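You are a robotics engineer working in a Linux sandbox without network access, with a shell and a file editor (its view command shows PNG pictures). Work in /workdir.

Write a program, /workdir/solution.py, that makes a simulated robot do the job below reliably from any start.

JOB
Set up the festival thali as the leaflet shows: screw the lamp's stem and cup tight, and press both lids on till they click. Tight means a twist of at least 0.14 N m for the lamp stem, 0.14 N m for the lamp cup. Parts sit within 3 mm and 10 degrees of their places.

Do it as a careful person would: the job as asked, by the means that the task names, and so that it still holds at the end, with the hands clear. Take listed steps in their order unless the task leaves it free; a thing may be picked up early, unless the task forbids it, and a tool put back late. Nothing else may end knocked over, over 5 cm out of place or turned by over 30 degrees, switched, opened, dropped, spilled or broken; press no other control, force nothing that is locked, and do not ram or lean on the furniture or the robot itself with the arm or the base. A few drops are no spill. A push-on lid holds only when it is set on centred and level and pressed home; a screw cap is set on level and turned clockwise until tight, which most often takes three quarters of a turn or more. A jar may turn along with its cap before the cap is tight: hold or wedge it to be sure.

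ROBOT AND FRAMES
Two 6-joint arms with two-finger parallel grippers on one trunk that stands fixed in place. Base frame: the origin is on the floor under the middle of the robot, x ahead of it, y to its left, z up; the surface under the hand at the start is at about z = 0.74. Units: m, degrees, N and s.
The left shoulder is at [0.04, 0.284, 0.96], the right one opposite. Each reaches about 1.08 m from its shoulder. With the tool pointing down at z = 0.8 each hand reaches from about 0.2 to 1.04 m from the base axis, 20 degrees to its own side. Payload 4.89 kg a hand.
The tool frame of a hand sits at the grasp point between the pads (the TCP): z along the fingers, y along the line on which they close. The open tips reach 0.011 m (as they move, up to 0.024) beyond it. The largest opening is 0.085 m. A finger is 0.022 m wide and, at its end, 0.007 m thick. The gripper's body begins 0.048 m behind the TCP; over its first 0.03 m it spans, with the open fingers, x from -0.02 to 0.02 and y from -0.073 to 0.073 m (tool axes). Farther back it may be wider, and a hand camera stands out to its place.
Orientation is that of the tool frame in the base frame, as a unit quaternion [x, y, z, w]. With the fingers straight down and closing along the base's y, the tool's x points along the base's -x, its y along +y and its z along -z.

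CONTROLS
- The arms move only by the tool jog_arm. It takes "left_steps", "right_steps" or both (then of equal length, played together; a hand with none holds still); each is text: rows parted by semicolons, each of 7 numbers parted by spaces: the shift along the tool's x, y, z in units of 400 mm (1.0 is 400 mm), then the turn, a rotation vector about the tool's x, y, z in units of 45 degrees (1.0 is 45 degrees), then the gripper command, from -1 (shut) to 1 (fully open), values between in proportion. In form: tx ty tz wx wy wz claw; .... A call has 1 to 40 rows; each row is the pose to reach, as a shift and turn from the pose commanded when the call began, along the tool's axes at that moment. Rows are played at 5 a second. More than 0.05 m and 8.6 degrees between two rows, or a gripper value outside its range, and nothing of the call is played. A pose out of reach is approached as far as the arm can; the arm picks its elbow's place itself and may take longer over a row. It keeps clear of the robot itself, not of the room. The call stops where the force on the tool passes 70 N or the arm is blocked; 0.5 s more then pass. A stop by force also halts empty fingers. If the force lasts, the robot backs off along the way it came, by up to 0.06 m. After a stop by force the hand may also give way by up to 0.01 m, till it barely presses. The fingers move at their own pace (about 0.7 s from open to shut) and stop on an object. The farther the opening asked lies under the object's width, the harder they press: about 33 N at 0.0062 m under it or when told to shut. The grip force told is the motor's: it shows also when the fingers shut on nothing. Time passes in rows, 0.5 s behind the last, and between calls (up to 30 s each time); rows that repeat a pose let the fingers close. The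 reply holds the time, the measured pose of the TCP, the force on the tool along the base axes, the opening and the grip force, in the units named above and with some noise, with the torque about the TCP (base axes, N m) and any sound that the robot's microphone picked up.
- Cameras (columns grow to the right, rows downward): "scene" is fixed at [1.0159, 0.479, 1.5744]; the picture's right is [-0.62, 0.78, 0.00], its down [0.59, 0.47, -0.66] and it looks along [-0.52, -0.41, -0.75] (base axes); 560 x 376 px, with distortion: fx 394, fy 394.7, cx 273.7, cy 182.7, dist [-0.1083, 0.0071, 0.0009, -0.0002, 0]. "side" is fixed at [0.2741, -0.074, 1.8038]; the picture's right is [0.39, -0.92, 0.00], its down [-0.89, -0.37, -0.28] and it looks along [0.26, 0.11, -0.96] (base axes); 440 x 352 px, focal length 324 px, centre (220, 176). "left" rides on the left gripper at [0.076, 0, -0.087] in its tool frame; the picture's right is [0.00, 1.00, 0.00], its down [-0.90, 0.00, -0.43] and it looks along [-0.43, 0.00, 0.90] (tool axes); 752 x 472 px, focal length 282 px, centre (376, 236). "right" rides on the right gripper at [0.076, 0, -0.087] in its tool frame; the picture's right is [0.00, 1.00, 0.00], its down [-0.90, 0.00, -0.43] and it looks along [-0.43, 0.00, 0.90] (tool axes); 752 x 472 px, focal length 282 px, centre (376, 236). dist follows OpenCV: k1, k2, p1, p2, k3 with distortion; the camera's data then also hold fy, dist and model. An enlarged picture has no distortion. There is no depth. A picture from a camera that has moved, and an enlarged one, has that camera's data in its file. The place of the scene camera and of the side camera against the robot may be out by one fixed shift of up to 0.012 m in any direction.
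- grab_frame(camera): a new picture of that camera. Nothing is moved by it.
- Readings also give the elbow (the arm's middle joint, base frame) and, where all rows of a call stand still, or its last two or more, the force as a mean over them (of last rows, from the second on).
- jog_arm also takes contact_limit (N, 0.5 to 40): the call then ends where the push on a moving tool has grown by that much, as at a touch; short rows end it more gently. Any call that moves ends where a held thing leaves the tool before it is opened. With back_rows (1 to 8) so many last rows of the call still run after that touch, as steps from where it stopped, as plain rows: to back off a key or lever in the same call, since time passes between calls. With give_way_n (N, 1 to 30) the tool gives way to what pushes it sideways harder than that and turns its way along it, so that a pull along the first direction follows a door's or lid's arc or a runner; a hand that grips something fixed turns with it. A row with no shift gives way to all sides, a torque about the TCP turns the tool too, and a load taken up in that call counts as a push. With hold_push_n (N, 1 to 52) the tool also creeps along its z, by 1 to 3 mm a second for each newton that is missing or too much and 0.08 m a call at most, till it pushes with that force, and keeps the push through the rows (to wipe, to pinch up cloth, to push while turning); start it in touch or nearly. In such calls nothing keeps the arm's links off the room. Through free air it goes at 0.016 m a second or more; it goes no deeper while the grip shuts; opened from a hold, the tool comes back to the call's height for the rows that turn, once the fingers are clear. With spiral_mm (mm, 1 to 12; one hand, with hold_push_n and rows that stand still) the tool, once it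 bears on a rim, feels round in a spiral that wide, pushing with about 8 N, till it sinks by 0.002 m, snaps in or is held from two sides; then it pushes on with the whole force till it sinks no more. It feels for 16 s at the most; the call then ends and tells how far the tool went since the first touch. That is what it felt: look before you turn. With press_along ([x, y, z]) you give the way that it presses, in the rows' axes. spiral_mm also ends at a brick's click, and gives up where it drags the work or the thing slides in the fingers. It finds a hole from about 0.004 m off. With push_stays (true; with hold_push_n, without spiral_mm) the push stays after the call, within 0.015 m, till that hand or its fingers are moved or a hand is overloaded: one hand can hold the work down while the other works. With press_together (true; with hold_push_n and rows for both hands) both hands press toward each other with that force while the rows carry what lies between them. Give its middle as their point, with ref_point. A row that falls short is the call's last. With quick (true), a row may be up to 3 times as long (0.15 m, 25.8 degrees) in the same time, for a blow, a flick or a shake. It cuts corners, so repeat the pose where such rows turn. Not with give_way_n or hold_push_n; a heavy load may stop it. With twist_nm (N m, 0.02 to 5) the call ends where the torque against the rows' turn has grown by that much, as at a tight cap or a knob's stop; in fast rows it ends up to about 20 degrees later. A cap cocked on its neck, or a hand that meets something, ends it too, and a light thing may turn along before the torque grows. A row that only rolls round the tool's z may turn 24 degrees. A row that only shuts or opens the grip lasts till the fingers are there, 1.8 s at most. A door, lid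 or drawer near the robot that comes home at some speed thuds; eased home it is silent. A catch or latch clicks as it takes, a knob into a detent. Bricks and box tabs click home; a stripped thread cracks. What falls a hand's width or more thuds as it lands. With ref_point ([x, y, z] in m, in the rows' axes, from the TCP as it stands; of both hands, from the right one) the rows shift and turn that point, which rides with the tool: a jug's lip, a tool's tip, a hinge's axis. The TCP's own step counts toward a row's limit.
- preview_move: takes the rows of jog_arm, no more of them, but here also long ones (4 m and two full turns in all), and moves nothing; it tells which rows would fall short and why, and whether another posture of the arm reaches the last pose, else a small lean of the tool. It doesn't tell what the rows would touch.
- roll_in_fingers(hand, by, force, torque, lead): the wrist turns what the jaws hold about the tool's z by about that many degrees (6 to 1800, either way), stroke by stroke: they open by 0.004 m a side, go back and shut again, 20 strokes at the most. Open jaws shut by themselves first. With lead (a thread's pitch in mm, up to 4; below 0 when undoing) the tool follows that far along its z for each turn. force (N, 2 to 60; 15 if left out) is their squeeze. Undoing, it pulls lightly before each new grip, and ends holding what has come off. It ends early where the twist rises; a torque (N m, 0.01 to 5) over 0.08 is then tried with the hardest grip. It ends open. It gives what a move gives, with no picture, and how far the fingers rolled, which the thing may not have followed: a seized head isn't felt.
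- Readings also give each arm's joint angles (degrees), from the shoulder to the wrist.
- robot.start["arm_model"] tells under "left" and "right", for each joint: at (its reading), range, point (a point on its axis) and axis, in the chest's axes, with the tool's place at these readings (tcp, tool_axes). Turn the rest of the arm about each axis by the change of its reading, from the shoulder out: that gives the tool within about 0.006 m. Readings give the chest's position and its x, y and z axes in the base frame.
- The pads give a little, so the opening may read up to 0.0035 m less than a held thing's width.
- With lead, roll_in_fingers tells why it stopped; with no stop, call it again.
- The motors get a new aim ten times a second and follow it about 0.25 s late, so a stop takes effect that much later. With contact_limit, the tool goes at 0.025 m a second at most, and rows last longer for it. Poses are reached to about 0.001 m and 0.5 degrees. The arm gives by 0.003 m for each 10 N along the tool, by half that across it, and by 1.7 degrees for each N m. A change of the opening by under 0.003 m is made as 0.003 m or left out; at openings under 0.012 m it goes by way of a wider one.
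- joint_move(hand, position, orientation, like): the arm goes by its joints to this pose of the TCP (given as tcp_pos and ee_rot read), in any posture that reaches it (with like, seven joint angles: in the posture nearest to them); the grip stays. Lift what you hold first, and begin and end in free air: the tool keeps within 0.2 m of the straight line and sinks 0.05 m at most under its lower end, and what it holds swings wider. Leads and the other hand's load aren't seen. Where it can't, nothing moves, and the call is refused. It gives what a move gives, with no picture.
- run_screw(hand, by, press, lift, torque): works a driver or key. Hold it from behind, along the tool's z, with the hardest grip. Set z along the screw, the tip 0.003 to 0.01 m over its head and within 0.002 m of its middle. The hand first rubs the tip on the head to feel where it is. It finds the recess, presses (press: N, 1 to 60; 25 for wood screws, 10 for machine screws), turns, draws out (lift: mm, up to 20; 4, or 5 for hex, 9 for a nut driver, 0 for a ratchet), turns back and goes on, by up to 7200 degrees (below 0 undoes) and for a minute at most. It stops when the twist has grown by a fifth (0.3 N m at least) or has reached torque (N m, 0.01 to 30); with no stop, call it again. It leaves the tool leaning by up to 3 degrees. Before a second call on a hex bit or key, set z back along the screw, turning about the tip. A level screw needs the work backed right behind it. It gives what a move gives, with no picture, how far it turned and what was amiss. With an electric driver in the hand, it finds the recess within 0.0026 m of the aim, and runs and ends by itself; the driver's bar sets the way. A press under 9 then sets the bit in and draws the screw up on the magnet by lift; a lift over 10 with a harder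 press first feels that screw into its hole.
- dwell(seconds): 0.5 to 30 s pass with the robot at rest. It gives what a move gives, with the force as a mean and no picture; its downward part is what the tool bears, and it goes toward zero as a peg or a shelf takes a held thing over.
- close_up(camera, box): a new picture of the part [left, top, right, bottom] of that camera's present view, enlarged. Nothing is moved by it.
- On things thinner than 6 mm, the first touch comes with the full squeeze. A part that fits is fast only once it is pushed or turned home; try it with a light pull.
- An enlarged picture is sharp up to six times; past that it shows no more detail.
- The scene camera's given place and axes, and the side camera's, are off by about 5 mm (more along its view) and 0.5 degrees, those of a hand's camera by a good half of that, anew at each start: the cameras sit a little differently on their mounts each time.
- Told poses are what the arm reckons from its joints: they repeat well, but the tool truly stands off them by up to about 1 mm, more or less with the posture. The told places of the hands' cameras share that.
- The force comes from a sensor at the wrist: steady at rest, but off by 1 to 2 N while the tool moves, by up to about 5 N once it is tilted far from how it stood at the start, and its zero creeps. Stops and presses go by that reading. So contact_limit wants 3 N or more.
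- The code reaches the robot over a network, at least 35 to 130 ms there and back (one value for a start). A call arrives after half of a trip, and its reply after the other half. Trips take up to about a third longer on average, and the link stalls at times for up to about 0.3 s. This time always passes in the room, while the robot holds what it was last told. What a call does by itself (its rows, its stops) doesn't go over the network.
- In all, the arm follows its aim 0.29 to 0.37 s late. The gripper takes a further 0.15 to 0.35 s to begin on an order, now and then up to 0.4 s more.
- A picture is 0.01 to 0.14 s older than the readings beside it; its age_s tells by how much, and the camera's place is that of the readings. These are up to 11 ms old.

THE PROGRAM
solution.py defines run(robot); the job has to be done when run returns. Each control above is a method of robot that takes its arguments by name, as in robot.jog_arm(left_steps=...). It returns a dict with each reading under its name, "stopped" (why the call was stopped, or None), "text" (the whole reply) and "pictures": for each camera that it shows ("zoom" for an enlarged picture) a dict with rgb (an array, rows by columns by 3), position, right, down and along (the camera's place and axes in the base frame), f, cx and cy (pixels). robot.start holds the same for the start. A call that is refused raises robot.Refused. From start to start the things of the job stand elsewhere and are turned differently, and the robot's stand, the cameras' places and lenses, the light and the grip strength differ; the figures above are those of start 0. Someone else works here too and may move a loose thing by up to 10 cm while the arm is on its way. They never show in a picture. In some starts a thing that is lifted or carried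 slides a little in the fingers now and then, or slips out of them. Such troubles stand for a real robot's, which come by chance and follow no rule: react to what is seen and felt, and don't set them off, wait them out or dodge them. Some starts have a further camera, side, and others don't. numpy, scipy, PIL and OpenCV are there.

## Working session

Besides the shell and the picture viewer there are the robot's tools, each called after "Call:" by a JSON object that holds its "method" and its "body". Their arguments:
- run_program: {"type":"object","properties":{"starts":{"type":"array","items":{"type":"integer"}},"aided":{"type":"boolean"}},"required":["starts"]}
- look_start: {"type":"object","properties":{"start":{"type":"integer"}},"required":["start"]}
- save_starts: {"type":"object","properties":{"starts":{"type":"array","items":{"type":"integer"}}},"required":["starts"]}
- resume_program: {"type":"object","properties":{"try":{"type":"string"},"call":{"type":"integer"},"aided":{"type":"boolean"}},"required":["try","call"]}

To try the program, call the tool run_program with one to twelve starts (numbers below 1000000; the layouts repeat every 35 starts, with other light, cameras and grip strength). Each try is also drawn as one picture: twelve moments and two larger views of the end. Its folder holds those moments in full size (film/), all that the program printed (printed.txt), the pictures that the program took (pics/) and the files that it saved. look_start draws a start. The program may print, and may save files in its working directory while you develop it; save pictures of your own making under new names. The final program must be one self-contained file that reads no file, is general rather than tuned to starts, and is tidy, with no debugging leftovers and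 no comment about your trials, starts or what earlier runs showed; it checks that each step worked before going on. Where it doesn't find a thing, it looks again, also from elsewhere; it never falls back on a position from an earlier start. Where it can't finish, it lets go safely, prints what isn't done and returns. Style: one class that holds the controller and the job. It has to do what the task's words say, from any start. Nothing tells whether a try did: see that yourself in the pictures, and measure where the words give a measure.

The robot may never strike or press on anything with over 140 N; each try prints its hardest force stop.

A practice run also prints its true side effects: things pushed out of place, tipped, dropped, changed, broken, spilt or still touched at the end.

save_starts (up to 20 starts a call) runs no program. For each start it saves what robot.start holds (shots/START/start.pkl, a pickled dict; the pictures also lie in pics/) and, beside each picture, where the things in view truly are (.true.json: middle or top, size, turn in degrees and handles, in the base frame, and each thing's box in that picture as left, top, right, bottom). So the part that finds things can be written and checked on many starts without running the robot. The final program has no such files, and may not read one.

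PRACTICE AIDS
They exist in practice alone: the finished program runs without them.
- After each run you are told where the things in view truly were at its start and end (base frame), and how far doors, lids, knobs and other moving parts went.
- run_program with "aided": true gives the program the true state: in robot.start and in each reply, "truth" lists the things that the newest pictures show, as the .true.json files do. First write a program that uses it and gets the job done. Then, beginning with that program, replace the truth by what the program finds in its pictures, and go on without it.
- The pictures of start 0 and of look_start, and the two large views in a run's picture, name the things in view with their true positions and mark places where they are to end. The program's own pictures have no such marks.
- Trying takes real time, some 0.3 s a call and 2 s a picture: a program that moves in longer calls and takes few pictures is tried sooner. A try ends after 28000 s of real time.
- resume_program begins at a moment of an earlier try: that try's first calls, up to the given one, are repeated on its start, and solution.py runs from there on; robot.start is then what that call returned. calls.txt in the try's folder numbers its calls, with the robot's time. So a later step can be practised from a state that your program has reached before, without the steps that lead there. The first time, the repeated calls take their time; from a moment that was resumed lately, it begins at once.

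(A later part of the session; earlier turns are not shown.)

```bash
cd /workdir && cat src/d_vision.py
```

```text
# -------------------------------------------------------------------------------------- vision
#
# A view holds a picture (rgb, f, centre), the pose of its camera (x right, y down, z along), the
# colour that the board has for this camera, and the pose and opening of the hand that carries it.

def project(view, points):
    local = apply(inverse(view.camera), points)
    return view.centre + view.f * local[..., :2] / np.maximum(local[..., 2:], 1e-3)


def ray_to_level(view, pixel, height):
    """Where the ray through a pixel meets the level plane at this height."""
    ray = view.camera[:3, :3] @ np.append((np.asarray(pixel) - view.centre) / view.f, 1)
    return view.camera[:3, 3] + ray * (height - view.camera[2, 3]) / min(ray[2], -1e-3)


def slid_to_height(view, shape, pose, rise):
    """The pose, moved along the line of sight till it has risen by so much."""
    sight = apply(pose, shape.middle) - view.camera[:3, 3]
    return shifted(pose, sight * rise / sight[2])


def gap(shape, pose, ground):
    """How high the shape floats; ground is a function that gives the height under points."""
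    points = apply(pose, shape.cloud)
    return float(np.min(points[:, 2] - ground(points)))


def sample(image, pixels):
    pixels = np.asarray(pixels, np.float32)
    flat = pixels.reshape(len(pixels), -1, 2)
    values = cv2.remap(image, flat, None, cv2.INTER_LINEAR, borderMode=cv2.BORDER_CONSTANT)
    return values.reshape(pixels.shape[:-1] + image.shape[2:])


def with_edges(view, grain):
    """Adds the measures of the picture's edges to a view whose pixels are about grain wide."""
    log = np.log(cv2.GaussianBlur(view.rgb, (0, 0), 0.8) + 15)
    grey = log.mean(axis=2, keepdims=True)
    channels = 0.6 * grey + 1.6 * (log - grey)
    dx, dy = cv2.Sobel(channels, -1, 1, 0, scale=1 / 8), cv2.Sobel(channels, -1, 0, 1, scale=1 / 8)
    view.tensor = np.dstack([(dx * dx).sum(2), (dx * dy).sum(2), (dy * dy).sum(2)])
    view.faint = 0.012 + 2 * np.sqrt(np.percentile(view.tensor[..., 0] + view.tensor[..., 2], 30))
    view.grain, view.maps, view.paints = grain, None, None
    return view


def focus(view, point, radius, grain):
    """The view as a camera would see it that looks straight at the point."""
    sight = point - view.camera[:3, 3]
    axes = swing(view.camera[:3, 2], sight) @ view.camera[:3, :3]
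    half = round(radius / grain)
    near = SimpleNamespace(**vars(view))
    near.camera = pose_of(view.camera[:3, 3], axes)
    near.f, near.centre = np.linalg.norm(sight) / grain, np.array([half, half], float)

    def lens(of):
        return np.array([[of.f, 0, of.centre[0]], [0, of.f, of.centre[1]], [0, 0, 1]])

    def warp(image):
        mapping = lens(near) @ axes.T @ view.camera[:3, :3] @ np.linalg.inv(lens(view))
        return cv2.warpPerspective(image, mapping, (2 * half + 1,) * 2, borderMode=cv2.BORDER_REPLICATE)

    near.rgb = warp(cv2.GaussianBlur(view.rgb, (0, 0), max(0.6, 0.45 * view.f / near.f)))
    near.inside = warp(view.inside)
    return with_edges(near, grain)


def paint_odds(rgb, board_colour):
    """For each paint: by what logarithm it explains each colour better than just anything would."""
    log = np.log((rgb + 6) / (board_colour + 6))
    hue = log[..., [0, 2]] - log[..., 1:2]
    noise = 0.8 / (rgb.min(axis=-1) + 6)
    densities = []
    for start, end, scatter in HUES.values():
        line = np.subtract(end, start)
        along = np.clip((hue - start) @ line / (line @ line), 0, 1)
        variance = scatter ** 2 + noise ** 2
        miss = np.sum((hue - start - along[..., None] * line) ** 2, axis=-1) / variance
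        area = 2 * np.pi * variance + np.sqrt(2 * np.pi * variance) * np.linalg.norm(line)
        densities.append((1 + miss / 6) ** -4 / area)
    anything = 0.5 * np.mean(densities, axis=0) + 0.25 * (densities[-2] + densities[-1]) + 0.02
    odds = np.log(0.15 + 0.85 * np.minimum(np.array(densities) / anything, 7))
    return np.float32(np.where(rgb.max(axis=-1) > 245, np.maximum(odds, 0.5), odds))


def paint_maps(view):
    if view.paints is None:
        view.paints = paint_odds(cv2.GaussianBlur(view.rgb, (0, 0), 0.7), view.board_colour)
    return view.paints


def edge_strength(view, tensor, across):
    """The contrast across this direction and, from 0 to 1, how clearly that is an edge."""
    x, y = across[..., 0], across[..., 1]
    normal = tensor[..., 0] * x * x + 2 * tensor[..., 1] * x * y + tensor[..., 2] * y * y
    along = tensor[..., 0] + tensor[..., 2] - normal
    contrast = np.maximum(normal - 5 * along, 0)
    return np.sqrt(contrast), contrast / (contrast + view.faint ** 2)


def in_sight(view, points, blockers=()):
    """Which points are in the picture and hidden by neither the fingers nor a blocker."""
    eye, to_tool = view.camera[:3, 3], inverse(view.tool)
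    seen = sample(view.inside, project(view, points)) > 0.99
    seen &= ~hidden_by_hand(apply(to_tool, points), apply(to_tool, eye), view.opening)
    for shape, pose in blockers:
        seen &= ~hidden_by_shape(shape, apply(inverse(pose), points), apply(inverse(pose), eye))
    return seen


def model_edges(view, shape, pose, blockers=()):
    """The edges that the shape would show: own points, own tangents and weights."""
    points, tangents, weights = edges_seen(shape, apply(inverse(pose), view.camera[:3, 3]))
    seen = in_sight(view, apply(pose, points), blockers) if len(points) else []
    return points[seen], tangents[seen], weights[seen]


def pixels_and_normals(view, pose, points, tangents):
    pixels = project(view, apply(pose, points))
    along = unit(project(view, apply(pose, points + tangents * 1e-4)) - pixels)
    return pixels, along[:, ::-1] * (1, -1)


def match_edges(view, pixels, across, spread):
    """For each model edge: the offset in pixels of the likeliest edge near it, and the trust in it."""
    reach = int(2.5 * spread + 2)
    steps = np.arange(-reach, reach + 1)
    tensor = sample(view.tensor, pixels[:, None] + steps[:, None] * across[:, None])
    contrast, strength = edge_strength(view, tensor, across[:, None])
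    before, at, after = contrast[:, :-2], contrast[:, 1:-1], contrast[:, 2:]
    peaks = (at >= before) & (at > after)
    offsets = steps[1:-1] + (after - before) / np.where(peaks, 4 * at - 2 * (before + after), np.inf)
    trust = peaks * strength[:, 1:-1] * np.exp(-0.5 * (offsets / spread) ** 2)
    best = np.arange(len(pixels)), (trust * np.sqrt(at)).argmax(axis=1)
    return offsets[best], trust[best]


def edge_equations(view, pose, edges, spread):
    """Edge points in the base frame, how their offsets change as they move, the offsets and weights."""
    points, tangents, weights = edges
    pixels, across = pixels_and_normals(view, pose, points, tangents)
    offsets, trust = match_edges(view, pixels, across, spread / view.grain)
    world = apply(pose, points)
    local = apply(inverse(view.camera), world)
    inward = -np.sum(across * local[:, :2], axis=1) / local[:, 2]
    slopes = np.column_stack([across, inward]) * view.f / local[:, 2:] @ view.camera[:3, :3].T
    return world, slopes * view.grain, offsets * view.grain, weights * trust


ANY_WAY, ON_THE_LEVEL, UNTILTED, UNTURNED = (0, 1, 2, 3, 4, 5), (0, 1, 5), (0, 1, 2, 5), (0, 1, 2)


def refine(views, shape, pose, spreads, free=ANY_WAY, blockers=(), ground=None):
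    """Draws the shape's edges onto those of the pictures.

    The spreads say how far to look in each round. Of the shifts along and the turns about x, y
    and z, only the free ones change. Where the ground is given, the shape rests on it.
    """
    free, scale = list(free), np.array([1, 1, 1, 40, 40, 40])
    for spread in spreads:
        edges = [model_edges(view, shape, pose, blockers) for view in views]
        for _ in range(3):
            middle = apply(pose, shape.middle)
            matrix, vector = np.eye(6) * 0.02, np.zeros(6)
            for view, seen in zip(views, edges):
                if len(seen[0]):
                    world, slopes, offsets, weights = edge_equations(view, pose, seen, spread)
                    rows = np.hstack([slopes, np.cross(world - middle, slopes)]) * scale
                    matrix += rows.T @ (rows * weights[:, None])
                    vector += rows.T @ (offsets * weights)
            if ground:
                matrix[2, 2] += 1.0
                vector[2] -= gap(shape, pose, ground)
            step = np.zeros(6)
            step[free] = np.linalg.solve(matrix[np.ix_(free, free)], vector[free]) * scale[free]
            pose = shifted(turned(pose, Rotation.from_rotvec(step[3:]).as_matrix(), middle), step[:3])
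    return pose


def edge_support(views, shape, pose, blockers=(), spread=0.0005):
    """The share of the shape's edges that the pictures bear out, and how many edge points show."""
    borne, count = 0.0, 0.0
    for view in views:
        edges = model_edges(view, shape, pose, blockers)
        if len(edges[0]):
            borne += edge_equations(view, pose, edges, spread)[3].sum()
            count += edges[2].sum()
    return borne / max(count, 12), count / len(views)


def paint_support(views, shape, pose, blockers=()):
    """The mean odds of the shape's paints in the pictures, and the area that shows."""
    total, area = 0.0, 0.0
    for view in views:
        points, paints, areas = skin_seen(shape, apply(inverse(pose), view.camera[:3, 3]))
        seen = in_sight(view, apply(pose, points), blockers)
        column, row = np.round(project(view, apply(pose, points[seen]))).astype(int).T
        total += paint_maps(view)[paints[seen], row, column] @ areas[seen]
        area += areas[seen].sum()
    return total / max(area, 1e-4), area / len(views)


def judge(views, shape, pose, blockers=()):
    """A sighting: the pose, the evidence for it, and whether that is enough to believe it."""
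    edges, count = edge_support(views, shape, pose, blockers)
    paint, area = paint_support(views, shape, pose, blockers)
    return SimpleNamespace(pose=pose, edges=edges, paint=paint, sure=edges + 0.12 * paint > 0.62 and paint > 0.1,
                           evidence=(edges - 0.45) * np.sqrt(count / 20) + paint * area / 0.003)


def evidence_maps(view):
    """One map for each of twelve edge directions, widened so that a near miss counts."""
    if view.maps is None:
        maps = [edge_strength(view, view.tensor, way)[1] for way in heading(np.arange(12) * 15.0)]
        widened = [cv2.GaussianBlur(cv2.dilate(np.float32(m), np.ones((3, 3))), (0, 0), 1.0) for m in maps]
        view.maps = np.array(widened) * view.inside
    return view.maps


def sweep(view, shape, guesses, reach):
    """Slides the shape over the picture. A guess is a pose and the rolls about the line of sight to
    try with it. Gives the best pose for each, the best of all first."""
    maps = evidence_maps(view)
    if shape.skin is not None:
        maps = np.concatenate([maps, paint_maps(view) * view.inside])
    reach = round(reach / view.grain / 2) * 2
    maps = np.pad(maps, ((0, 0), (reach, reach), (reach, reach)))
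    size, last = maps.shape[1], len(view.rgb) - 1
    shifts = np.array(list(product(range(-reach, reach + 1, 2), repeat=2)))
    eye, axes, results = view.camera[:3, 3], view.camera[:3, :3], []
    for pose, rolls in guesses:
        points, tangents, weights = edges_seen(shape, apply(inverse(pose), eye))
        pixels, across = pixels_and_normals(view, pose, points, tangents)
        directions = np.degrees(np.arctan2(across[:, 1], across[:, 0]))
        weights, paints = weights / max(weights.sum(), 1), np.zeros(0, int)
        if shape.skin is not None:
            points, paints, areas = (row[::2] for row in skin_seen(shape, apply(inverse(pose), eye)))
            pixels = np.vstack([pixels, project(view, apply(pose, points))])
            weights = np.concatenate([weights, 0.2 * areas / areas.sum()])
        for roll in rolls:
            spots = (pixels - view.centre) @ turn(UP, roll)[:2, :2].T + view.centre
            column, row = np.clip(np.round(spots), 0, last).astype(int).T + reach
            layer = np.concatenate([np.round((directions + roll) / 15).astype(int) % 12, paints + 12])
            cells = ((layer * size + row) * size + column)[:, None] + shifts @ (1, size)
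            scores = np.float32(weights) @ maps.take(cells)
            moved = axes[:, :2] @ shifts[scores.argmax()] * view.grain
            results.append((scores.max(), shifted(turned(pose, turn(axes[:, 2], roll), eye), moved)))
    return [pose for _, pose in sorted(results, key=lambda result: -result[0])]


def any_attitude(view, shape, middle):
    """Guesses for a part whose middle is on the line of sight, turned any way."""
    axes = view.camera[:3, :3]
    guesses, half_turn = [], 22 if shape.height > 0.055 else 15
    for lean, spin in product(np.linspace(0, 180, half_turn + 1), range(0, 72, 12) if shape.leaves else [0]):
        attitude = axes @ turn((1, 0, 0), lean) @ turn(UP, spin)
        count = max(1, round(2 * half_turn * np.sin(np.radians(lean))))
        guesses.append((pose_of(middle - attitude @ shape.middle, attitude), np.arange(count) * 360 / count))
    return guesses


def distinct(poses, count):
    """The first poses whose axes differ clearly from each other."""
    chosen = []
    for pose in poses:
        if len(chosen) < count and all(angle_between(pose[:3, 2], other[:3, 2]) > 17 for other in chosen):
            chosen.append(pose)
    return chosen


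def recognise(views, shape, spot, ground, reach=0.012, blockers=()):
    """The likeliest sighting of a part that rests near the spot. The search is in the first view."""

    def rested(pose):
        for _ in range(2):
            pose = slid_to_height(views[0], shape, pose, -gap(shape, pose, ground))
        return pose

    def fitted(pose, free):
        pose = refine(coarse, shape, rested(pose), (0.0018, 0.001, 0.0007), free, blockers, ground)
        sighting = judge(coarse, shape, pose, blockers)
        unpropped = np.ptp(ground(apply(pose, shape.cloud))) < 0.002 and 0 < tilt_of(pose) < 45
        sighting.evidence += 0.12 if free == UNTILTED else -0.3 * unpropped
        sighting.evidence -= min(1, (gap(shape, pose, ground) / 0.012) ** 2)
        sighting.free = free
        return sighting

    spot = apply(rested(pose_of(spot - shape.middle)), shape.middle)
    coarse = [focus(view, spot, 0.052 + reach, 0.0006) for view in views]
    standing = [(pose_of(spot - shape.middle, turn(UP, spin)), [0]) for spin in range(0, 72, 8)]
    sightings = [fitted(sweep(coarse[0], shape, standing, reach)[0], UNTILTED)]
    sightings += [fitted(pose, ANY_WAY) for pose in
                  distinct(sweep(coarse[0], shape, any_attitude(coarse[0], shape, spot), reach), 7)]
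    best = max(sightings, key=lambda sighting: sighting.evidence)
    fine = [focus(view, apply(best.pose, shape.middle), 0.046, 0.0003) for view in views]
    best.pose = refine(fine, shape, best.pose, (0.0006, 0.0004), best.free, blockers, ground)
    return best


def follow(views, shape, guesses, reach, blockers=()):
    """The likeliest sighting of a part that should be near the first guess, or else near another."""
    middle = apply(guesses[0], shape.middle)
    coarse = [focus(view, middle, 0.046 + reach, 0.0005) for view in views]
    swept = sweep(coarse[0], shape, [(pose, [0]) for pose in guesses], reach)
    sightings = []
    for pose, free in [(guesses[0], UNTURNED), (guesses[0], ANY_WAY)] + [(pose, ANY_WAY) for pose in swept[:3]]:
        sighting = judge(coarse, shape, refine(coarse, shape, pose, (0.0015, 0.001, 0.0007), free, blockers),
                         blockers)
        sighting.evidence += 0.04 * (free == UNTURNED)
        sighting.free = free
        sightings.append(sighting)
    best = max(sightings, key=lambda sighting: sighting.evidence)
    fine = [focus(view, apply(best.pose, shape.middle), 0.046, 0.0003) for view in views]
    best.pose = refine(fine, shape, best.pose, (0.0005, 0.0003), best.free, blockers)
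    return best


def fit_plate(views, guess, turns, reach, free=UNTILTED, blockers=()):
    """The pose of the plate and the support for it. The search is in the first view."""
    marks = plate_marks(rings=True)
    coarse = [focus(view, guess[:3, 3], 0.135 + reach, 0.0009) for view in views]
    guesses = [(shifted(turned(guess, turn(UP, angle), guess[:3, 3]), depth * coarse[0].camera[:3, 2]), [0])
               for angle in turns for depth in (-0.005, 0, 0.005)]
    fits = [refine(coarse, marks, pose, (0.0015, 0.001), free, blockers)
            for pose in [guess] + sweep(coarse[0], marks, guesses, reach)[:min(6, len(turns))]]
    pose = max(fits, key=lambda fit: edge_support(coarse, marks, fit, blockers, 0.0007)[0])
    fine, marks = [focus(view, pose[:3, 3], 0.15, 0.0004) for view in views], plate_marks(rings=False)
    pose = refine(fine, marks, pose, (0.0007, 0.0004), free, blockers)
    return pose, edge_support(fine, marks, pose, blockers, 0.0004)[0]


def stud_toward_gap(view, plate):
    """Of the plate's six turns that look alike, the one that has the stud where no ring is."""
    near, ring = focus(view, plate[:3, 3], 0.135, 0.0006), ring_marks(180)
    turns = [plate @ pose_of(axes=turn(UP, angle)) for angle in range(0, 360, 60)]
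    return min(turns, key=lambda pose: edge_support([near], ring, pose, spread=0.001)[0])


def reddest_disc(view, height):
    """The middle of the disc on this level that looks most like the plate's red floor."""
    step = 0.005
    grid = np.stack(np.meshgrid(np.arange(0.2, 1.1, step), np.arange(-0.55, 0.6, step), [height]), -1)[:, :, 0]
    red, green, blue = np.moveaxis(sample(cv2.GaussianBlur(view.rgb, (0, 0), 0.8), project(view, grid)) + 6, -1, 0)
    out = np.hypot(*np.mgrid[-34:35, -34:35]) * step
    disc = np.float32(out < 0.122) - np.float32((out > 0.13) & (out < 0.17))
    scores = cv2.filter2D(np.float32((red > 1.5 * green) & (blue > 0.75 * green)), -1, disc)
    return grid.reshape(-1, 3)[scores.argmax()]


def stand_outs(view, covers):
    """Pixels at which something small stands out from board and table. Covers are clouds of points
    whose outlines are left out."""
    odds = paint_maps(view)
    colourful = (odds[:-2].max(axis=0) - odds[-2:].max(axis=0)) / 2
    grey = cv2.GaussianBlur(np.log(view.rgb.mean(axis=2) + 6), (0, 0), 1.5)
    bright = cv2.morphologyEx(grey, cv2.MORPH_TOPHAT, np.ones((45, 45), np.uint8))
    foreign = np.float32(np.clip(np.maximum(colourful, (bright - 0.15) / 0.25), 0, 1))
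    for cloud in covers:
        cv2.fillConvexPoly(foreign, cv2.convexHull(np.int32(np.clip(project(view, cloud), -9999, 9999))), 0)
    blobs = cv2.GaussianBlur(foreign, (0, 0), 6) - cv2.GaussianBlur(foreign, (0, 0), 16)
    rows, columns = np.nonzero((blobs == cv2.dilate(blobs, np.ones((15, 15), np.uint8))) & (blobs > 0.12))
    return np.column_stack([columns, rows])[np.argsort(-blobs[rows, columns])]


def paint_share(view, shape, spot):
    """How much of the picture round a spot has the shape's paints."""
    near = focus(view, spot, 0.022, 0.001)
    return float(np.mean(paint_maps(near)[np.unique(shape.skin[:, 7]).astype(int)].max(axis=0) > 0.6))


def fit_outline(views, shape, guess, reach, turns):
    """The pose of a large thing that stands on the level, from its outline in wide views."""
    wires = shape.wires
    offsets = np.arange(-reach, reach + 0.001, 0.006)
    shifts = np.array(list(product(offsets, offsets, [0])))
    best = -1, guess
    for angle in turns:
        pose, scores = turned(guess, turn(UP, angle), guess[:3, 3]), 0
        points = apply(pose, wires[:, :3]) + shifts[:, None]
        for view in views:
            across = pixels_and_normals(view, pose, wires[:, :3], wires[:, 3:6])[1]
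            layer = np.round(np.degrees(np.arctan2(across[:, 1], across[:, 0])) / 15).astype(int) % 12
            pixels = np.clip(project(view, points), 0, np.array(view.inside.shape[::-1]) - 1)
            column, row = np.moveaxis(np.round(pixels).astype(int), -1, 0)
            scores = scores + evidence_maps(view)[layer, row, column].mean(axis=1)
        if scores.max() > best[0]:
            best = scores.max(), shifted(pose, shifts[scores.argmax()])
    pose = refine(views, shape, best[1], (0.004, 0.002), ON_THE_LEVEL)
    return pose, edge_support(views, shape, pose, spread=0.003)[0]


def solve_mount(views, plates):
    """The shift and turn of a hand camera that bring its views of the plate to agree, the plate's
    pose, and the angle by which the views still disagree."""
    marks = plate_marks(rings=False).wires[::5, :3]
    shown = [marks[in_sight(view, apply(plate, marks))] for view, plate in zip(views, plates)]
    targets = [project(view, apply(plate, points)) / view.f for view, plate, points in zip(views, plates, shown)]

    def unpack(x):
        return (pose_of(x[:3], Rotation.from_rotvec(x[3:6]).as_matrix()),
                pose_of(x[6:9], turn(UP, np.degrees(x[9]))))

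    def errors(x):
        fault, plate = unpack(x)
        local = [apply(inverse(view.camera @ fault) @ plate, points) for view, points in zip(views, shown)]
        misses = [(p[:, :2] / p[:, 2:] + view.centre / view.f - target).ravel()
                  for p, view, target in zip(local, views, targets)]
        return np.concatenate(misses + [x[:3] * 0.2, x[3:6] * 0.1])

    result = least_squares(errors, [0] * 6 + [*plates[0][:3, 3], np.radians(bearing(plates[0][:3, 0]))])
    return (*unpack(result.x), float(np.sqrt(np.mean(result.fun ** 2))))
```

```bash
cd /workdir && cat src/e_plan.py; cat dev/hooks.py dev/build.py dev/vw.py
```

```text
@lru_cache(maxsize=None)
def hand_cloud(millimetres):
    """Points all over the hand at this opening."""
    cloud = []
    for low, high in hand_boxes(millimetres * MM):
        spacing = 0.006 if high[2] > -0.04 else 0.016
        grid = np.array(list(product(*(np.linspace(a, b, int((b - a) / spacing) + 2) for a, b in zip(low, high)))))
        cloud.append(grid[(np.isclose(grid, low) | np.isclose(grid, high)).any(axis=1)])
    return np.vstack(cloud)


def hand_points(*openings):
    return np.vstack([hand_cloud(round(opening / MM)) for opening in openings])


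def grip_at(shape, tips, axes):
    """The grip whose fingertips close on this point, in the part's frame. It is firm if the pads bear
    well inside their edges and the rest of the fingers stays clear."""
    x, y, z = ((np.vstack([shape.wires[:, :3], shape.skin[:, :3]]) - tips) @ axes).T
    passed = (abs(x) < 0.011) & (z < 0)
    pads, core = passed & (z > -0.0375), (abs(x) < 0.008) & (z < -0.0025) & (z > -0.03)
    if not core.any():
        return SimpleNamespace(firm=False)
    width, middle = np.ptp(y[pads]), (y[pads].min() + y[pads].max()) / 2
    reach = tip_reach(width)
    firm = np.ptp(y[passed]) - np.ptp(y[core]) < 0.0007 and z[abs(x) < 0.022].min() > -0.043 - reach
    return SimpleNamespace(tool=pose_of(tips + axes @ (0, middle, -reach), axes), width=width, firm=firm)


def facings(shape):
    """Turns of the hand about the part's axis that differ; the crown is held along a leaf."""
    return [turn(UP, angle) for angle in ((90, 270) if shape.leaves else (0,))]


@lru_cache(maxsize=None)
def mounting_grips(name):
    """The grips along the part's axis, with their costs."""
    shape, grips = shape_of(name), []
    for facing, higher in product(facings(shape), (0, 1.5)):
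        grip = grip_at(shape, (JOB[name].tips + higher) * MM * UP, facing @ DOWN)
        grip.rest, grip.cost = None, 0.4 * higher
        grips.append(grip)
    return grips


@lru_cache(maxsize=None)
def shifting_grips(name):
    """All firm grips, with their costs and the attitude in which each can set the part down: upright
    if the hand can lean that far, else on its side."""
    shape, grips = shape_of(name), []
    tilts = ((0, 0), (10, 1.2), (20, 2.5), (side_tilt(shape), 6))
    for facing, lean in product(facings(shape), range(-160, 161, 10)):
        axes = facing @ turn((0, 1, 0), lean) @ DOWN
        for height, depth, aside in product(np.arange(0.003, shape.height, 0.003), (3, 6, 9), (-4, 0, 4)):
            grip = grip_at(shape, height * UP + axes @ (aside * MM, 0, depth * MM), axes)
            for tilt, penalty in tilts if grip.firm else ():
                grip.rest = turn(axes[:, 1], -np.sign(lean) * tilt)
                hand = apply(grip.tool, hand_points(grip.width, grip.width + 0.012))
                clear = (hand @ grip.rest[2]).min() > (shape.cloud @ grip.rest[2]).min() + 0.003
                if clear and abs(abs(lean) - tilt) <= MOST_LEAN:
                    grip.cost = penalty + ((abs(lean) - tilt) / 50) ** 2 + 0.1 * (9 - depth) + 0.06 * abs(aside)
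                    grip.cost += 25 * abs(height - shape.middle[2]) + 0.5 * (grip.width < 0.012)
                    grips.append(grip)
                    break
    return grips


def side_tilt(shape):
    """The tilt at which the part lies on its side: on the longest stretch that bridges its flank."""
    hull = cv2.convexHull(np.float32(shape.outline))[:, 0]
    stretches = [(length(step), abs(bearing(step))) for step in np.roll(hull, -1, axis=0) - hull if step[1] > 0]
    return max(stretch for stretch in stretches if 60 < stretch[1] < 120)[1]


def spins(shape):
    """The turns about its axis that leave the part as it is."""
    return np.array([pose_of(axes=turn(UP, angle)) for angle in range(0, 360, 72 if shape.leaves else 15)])


def view_pose(mount, point, yaw, elevation, distance, above=5):
    """The tool pose whose camera sees the point from this side, so many degrees above its middle."""
    sight = turn(UP, yaw) @ turn((0, 1, 0), elevation) @ (1, 0, 0)
    pitch = angle_between(mount[:3, 2], UP) + elevation - above - 90
    axes = turn(UP, yaw) @ turn((0, 1, 0), pitch) @ DOWN
    return pose_of(point - distance * sight - axes @ mount[:3, 3], axes)


# ------------------------------------------------------------------------------------ the arms

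SIDES = {"left": 1, "right": -1}
FULL_OPENING, MOST_LEAN, MOST_TWIST, LINK_RADIUS = 0.085, 62, 168, 0.062
BALL = unit(np.array([way for way in product((-1, 0, 1), repeat=3) if any(way)], float))


def tool_of(readings, hand):
    return pose_of(readings[f"{hand}_tcp_pos"], Rotation.from_quat(readings[f"{hand}_ee_rot"]).as_matrix())


def camera_of(picture):
    axes = np.column_stack([picture["right"], picture["down"], picture["along"]])
    return pose_of(picture["position"], Rotation.from_matrix(axes).as_matrix())


def arm_of(start, hand):
    """The measures of an arm and the state that goes with it."""
    model, wide = start["arm_model"][hand], start["pictures"][hand]
    chest = pose_of(start["chest position"], np.transpose(start["chest axes"]))
    base, _, _, elbow, wrist, bend, _, tcp = apply(chest, [*model["point"], model["tcp"]])
    _, across, _, _, _, bend_axis, roll_axis = model["axis"] @ chest[:3, :3].T
    return SimpleNamespace(
        base=base, upper=length(np.cross(elbow - base, across)), fore=length(wrist - elbow),
        aside=(bend - base) @ across, link=abs((tcp - bend) @ bend_axis), hand=abs((tcp - bend) @ roll_axis),
        mount=inverse(tool_of(start, hand)) @ camera_of(wide), fault=np.eye(4), board_colour=None,
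        f=wide["f"], size=np.array(wide["rgb"].shape[1::-1]), opening=FULL_OPENING)


def posture(arm, tool):
    """How the arm stands for a tool pose: whether it reaches it with ease, the twist of its last joint,
    and points all over its forearm and wrist."""
    roll = tool[:3, 3] - arm.hand * tool[:3, 2]
    out = max(length((roll - arm.base)[:2]), 0.2)
    across = heading(bearing(roll - arm.base) - np.degrees(np.arcsin(arm.aside / out)) + 90)
    link = np.cross(tool[:3, 2], across)
    twist = np.degrees(np.arctan2(link @ tool[:3, 1], -link @ tool[:3, 0]))
    bend = roll - arm.link * unit(link)
    wrist = bend - arm.aside * across
    span = length(wrist - arm.base)
    cosine = np.clip((arm.upper ** 2 + span ** 2 - arm.fore ** 2) / (2 * arm.upper * span), -1, 1)
    way = unit(wrist - arm.base)
    elbow = arm.base + arm.upper * (cosine * way + np.sqrt(1 - cosine ** 2) * np.cross(way, across))
    middles = np.vstack([np.linspace(elbow, wrist, 8)[2:], np.linspace(wrist, bend, 3)[1:], roll])
    easy = out > 0.2 and 0.17 < span < arm.upper + arm.fore - 0.012 and length(link) > 0.4
    return SimpleNamespace(easy=easy and abs(twist) < MOST_TWIST + 3, twist=twist,
                           links=(middles[:, None] + LINK_RADIUS * BALL).reshape(-1, 3))


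def reaches(arm, spot):
    """Whether the arm can work at a spot from straight above."""
    return posture(arm, pose_of(spot + 0.14 * UP, turn(UP, bearing(spot - arm.base)) @ DOWN)).easy


def way_between(arm, start, goal, pace, via=None):
    """Poses up to the goal, at most a pace apart. The wrist takes the way round that its range allows."""
    lean = Rotation.from_matrix(swing(start[:3, 2], goal[:3, 2]))
    roll = bearing((lean.as_matrix() @ start[:3, :3]).T @ goal[:3, 0])
    twist = posture(arm, goal).twist - posture(arm, start).twist
    roll = twist + nearest_zero(roll - twist, 360)
    corners = np.array([start[:3, 3], *([] if via is None else [via]), goal[:3, 3]])
    along = np.cumsum([0, *np.linalg.norm(np.diff(corners, axis=0), axis=1) + 1e-9])
    count = int(max(along[-1] / pace, (np.degrees(lean.magnitude()) + abs(roll)) / 7.5)) + 1
    shares = np.arange(1, count + 1)[:, None] / count
    places = np.hstack([np.interp(shares * along[-1], along, column) for column in corners.T])
    axes = (Rotation.from_rotvec(shares * lean.as_rotvec()).as_matrix() @ start[:3, :3]
            @ Rotation.from_rotvec(shares * roll * UP, degrees=True).as_matrix())
    return [pose_of(*pair) for pair in zip(places, axes)]


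def overlap(arm, relief, tool, points):
    """By how much the tool would have to rise for its points and the arm to clear the relief."""
    stand = posture(arm, tool)
    points = np.vstack([apply(tool, points), stand.links])
    return float(np.max(relief(points) - points[:, 2])) if stand.easy else np.inf


def at_least(pose, height):
    return shifted(pose, max(0, height - pose[2, 3]) * UP)


# ===================== DEV HOOKS =====================
import time as _time, pickle as _pickle, traceback as _tb, builtins as _bi
np.set_printoptions(precision=1,suppress=True,linewidth=200)
TN={'stem':'lamp stem','cup':'lamp cup','bowl':'sweet bowl','rice pot':'rice pot','powder pot':'powder pot','laddoo':'laddoo sweet','rice lid':'rice pot lid','powder lid':'powder pot lid','bell':'hand bell','urn':'copper urn','tea light':'tea light','crown':'leaf crown','coconut':'model coconut'}
D=SimpleNamespace(truth={},n=0,views=0,T=None,f=None,t0=0)
def log(*a):
    if D.f is None: D.f=open('log.txt','w')
    _bi.print('%4d %4.0f %4.0f'%(D.n,D.T.readings['clock'] if D.T else 0,_time.process_time()-D.t0),*a,file=D.f,flush=True)
def print(*a): log('PRINT',*a); _bi.print('[%d]'%D.n,*a)
class Spy:
    def __init__(s,r): s.r=r; s.start=r.start; s.Refused=r.Refused
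    def __getattr__(s,k):
        f=getattr(s.r,k)
        def g(**kw):
            D.n+=1; o=f(**kw)
            for t in o.get('truth') or []: D.truth[t['name']]=t
            if k=='jog_arm':
                h=D.T.hand; opt={a:b for a,b in kw.items() if 'steps' not in a}; tail=o['text'].split('chest axes')[1].split('\n',1)[1:]
                if opt or o['stopped'] or tail: log('    jog',opt,np.array(o[h+'_tcp_pos'])*1e3,'F',o[h+'_wrist_force'],'w',o[h+'_gripper_width'],o[h+'_finger_force'],'|',(o['stopped'] or '')[:90],'|',tail[0][:200].replace('\n',' / ') if tail else '')
            return o
        return g
def _err(n,pose):
    t=D.truth.get(TN[n]); m=apply(pose,shape_of(n).middle)
    return '%s tilt %.0f'%(m*1e3,tilt_of(pose))+(' err %s true tilt %d'%((m-t['centre'])*1e3,t['tilt']) if t else '')
def _wrapf(name,show):
    f=globals()[name]
    def g(*a,**k):
        r=f(*a,**k); show(r,a,k); return r
    globals()[name]=g
def _nm(sh): return [n for n in JOB if shape_of(n) is sh][0]
def _sight(tag):
    def show(r,a,k):
        n=_nm(a[1]); log('   ',tag,n,'v%d'%D.views,'e%.2f p%.2f ev%.2f'%(r.edges,r.paint,r.evidence),'sure' if r.sure else 'UNSURE',len(r.free),_err(n,r.pose))
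    return show
_wrapf('recognise',_sight('rec')); _wrapf('follow',_sight('fol'))
_wrapf('fit_plate',lambda r,a,k:log('    plate',r[0][:3,3]*1e3,'yaw %.2f tilt %.2f s%.2f'%(bearing(r[0][:3,0]),tilt_of(r[0]),r[1])))
_wrapf('solve_mount',lambda r,a,k:log('    mount',r[0][:3,3]*1e3,Rotation.from_matrix(r[0][:3,:3]).as_rotvec(degrees=True).round(2).tolist(),r[1][:3,3]*1e3,'%.5f'%r[2],D.truth.get('thali plate',{}).get('centre')))
_wrapf('fit_outline',lambda r,a,k:log('    outline',r[0][:3,3]*1e3,'%.1f s%.2f'%(bearing(r[0][:3,0]),r[1]),[(D.truth[n]['centre'],D.truth[n]['yaw']) for n in('green project board','thali leaflet') if n in D.truth]))
def _wrapm(name,after=None,quiet=False):
    f=getattr(Thali,name)
    def g(s,*a,**k):
        if not quiet: log(name,s.hand,*[x for x in a if isinstance(x,(str,tuple))])
        r=f(s,*a,**k)
        if after: after(s,r,a)
        return r
    g.__name__=name; setattr(Thali,name,g)
for _n in 'install survey inspect confirm audit set_aside put_down_here seat press screw let_go_safely search_plate find_plate calibrate'.split(): _wrapm(_n)
def _look(s,v,a):
    D.views+=1
    d=dict(vars(v)); d['rgb']=cv2.imencode('.jpg',np.uint8(v.rgb)[...,::-1],[1,97,cv2.IMWRITE_JPEG_SAMPLING_FACTOR,cv2.IMWRITE_JPEG_SAMPLING_FACTOR_444])[1]; d['inside']=None
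    d.update(truth=dict(D.truth),call=D.n,hand=s.hand,plate=s.plate,board=s.board,easel=s.easel,loose=dict(s.loose),seated=dict(s.seated),load=s.load and (s.load.name,s.load.pose))
    with open('views.pkl','ab') as f: _pickle.dump(d,f)
_wrapm('look',_look,True)
_wrapm('plan_grip',lambda s,r,a:log('  grip',None if r is None else 'lean %.0f slope %.2f w %.1f open %.0f twist %.0f phi %.0f rest %s'%(angle_between(r[1][:3,2],-UP),r[1][2,1],r[0].width*1e3,r[2]*1e3,posture(s.arm,r[1]).twist,angle_between(r[0].tool[:3,2],-UP),None if r[0].rest is None else round(angle_between(r[0].rest[:,2],UP)))),True)
_wrapm('close',lambda s,r,a:log('  closed',s.read('gripper_width'),s.read('finger_force'),'for %.1f'%(a[1]*1e3)),True)
_wrapm('sight_load',lambda s,r,a:log('  held',s.load.pose[:3,3]*1e3,'lean %.1f bias %.1f'%(angle_between(s.load.pose[:3,2],-UP),s.load.bias*1e3)),True)
_wrapm('lower',lambda s,r,a:log('  lowered',(s.tool()-a[0])[:3,3]*1e3,r),True)
_wrapm('torque',lambda s,r,a:log('  torque %.3f twist %.0f'%(r,s.twist())),True)
_wrapm('confirm',lambda s,r,a:log('  SEATED',a[0],(inverse(s.home(a[0]))@s.plate@s.seated[a[0]])[:3,3]*1e3,'tilt %.1f'%tilt_of(s.seated[a[0]])),True)
def _dump(s,r=None,a=None):
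    with open('states.pkl','ab') as f: _pickle.dump((D.n,{k:v for k,v in vars(s).items() if k not in('robot','readings','troubles')}),f)
for _n in 'confirm prepare take_upright inspect locate'.split(): _wrapm(_n,_dump,True)
def run(robot):
    D.t0=_time.process_time(); D.T=Thali(Spy(robot))
    try: main(D.T)
    except Exception: log(_tb.format_exc()); raise
    log('END')
def main(T): T.run()
import sys,glob
s=''.join(open(f).read() for f in sorted(glob.glob('/workdir/src/[a-z]_*.py')))
if sys.argv[1]!='final':
    s+=open('/workdir/dev/hooks.py').read()
    for f in sys.argv[2:]: s+='\n'+open(f).read()
compile(s,'solution.py','exec'); open('/workdir/solution.py','w').write(s); print(len(s.splitlines()),'lines')
from vis import *
def views(d):
    out=[]
    with open(glob.glob('/workdir/runs/%s*/views.pkl'%d)[0],'rb') as f:
        while True:
            try: out.append(pickle.load(f))
            except EOFError: return out
def mk(d):
    v=SimpleNamespace(**d); v.rgb=np.float32(cv2.imdecode(d['rgb'],1)[...,::-1]); v.inside=np.pad(np.ones_like(v.rgb[6:,6:,0]),3); return v
if __name__=='__main__':
    V=views(sys.argv[1]); ks=[int(k) for k in sys.argv[4:]]
    mont([np.uint8(mk(V[k-1]).rgb) for k in ks],'/tmp/m.png',int(sys.argv[2]),int(sys.argv[3]),['v%d'%k for k in ks])
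```

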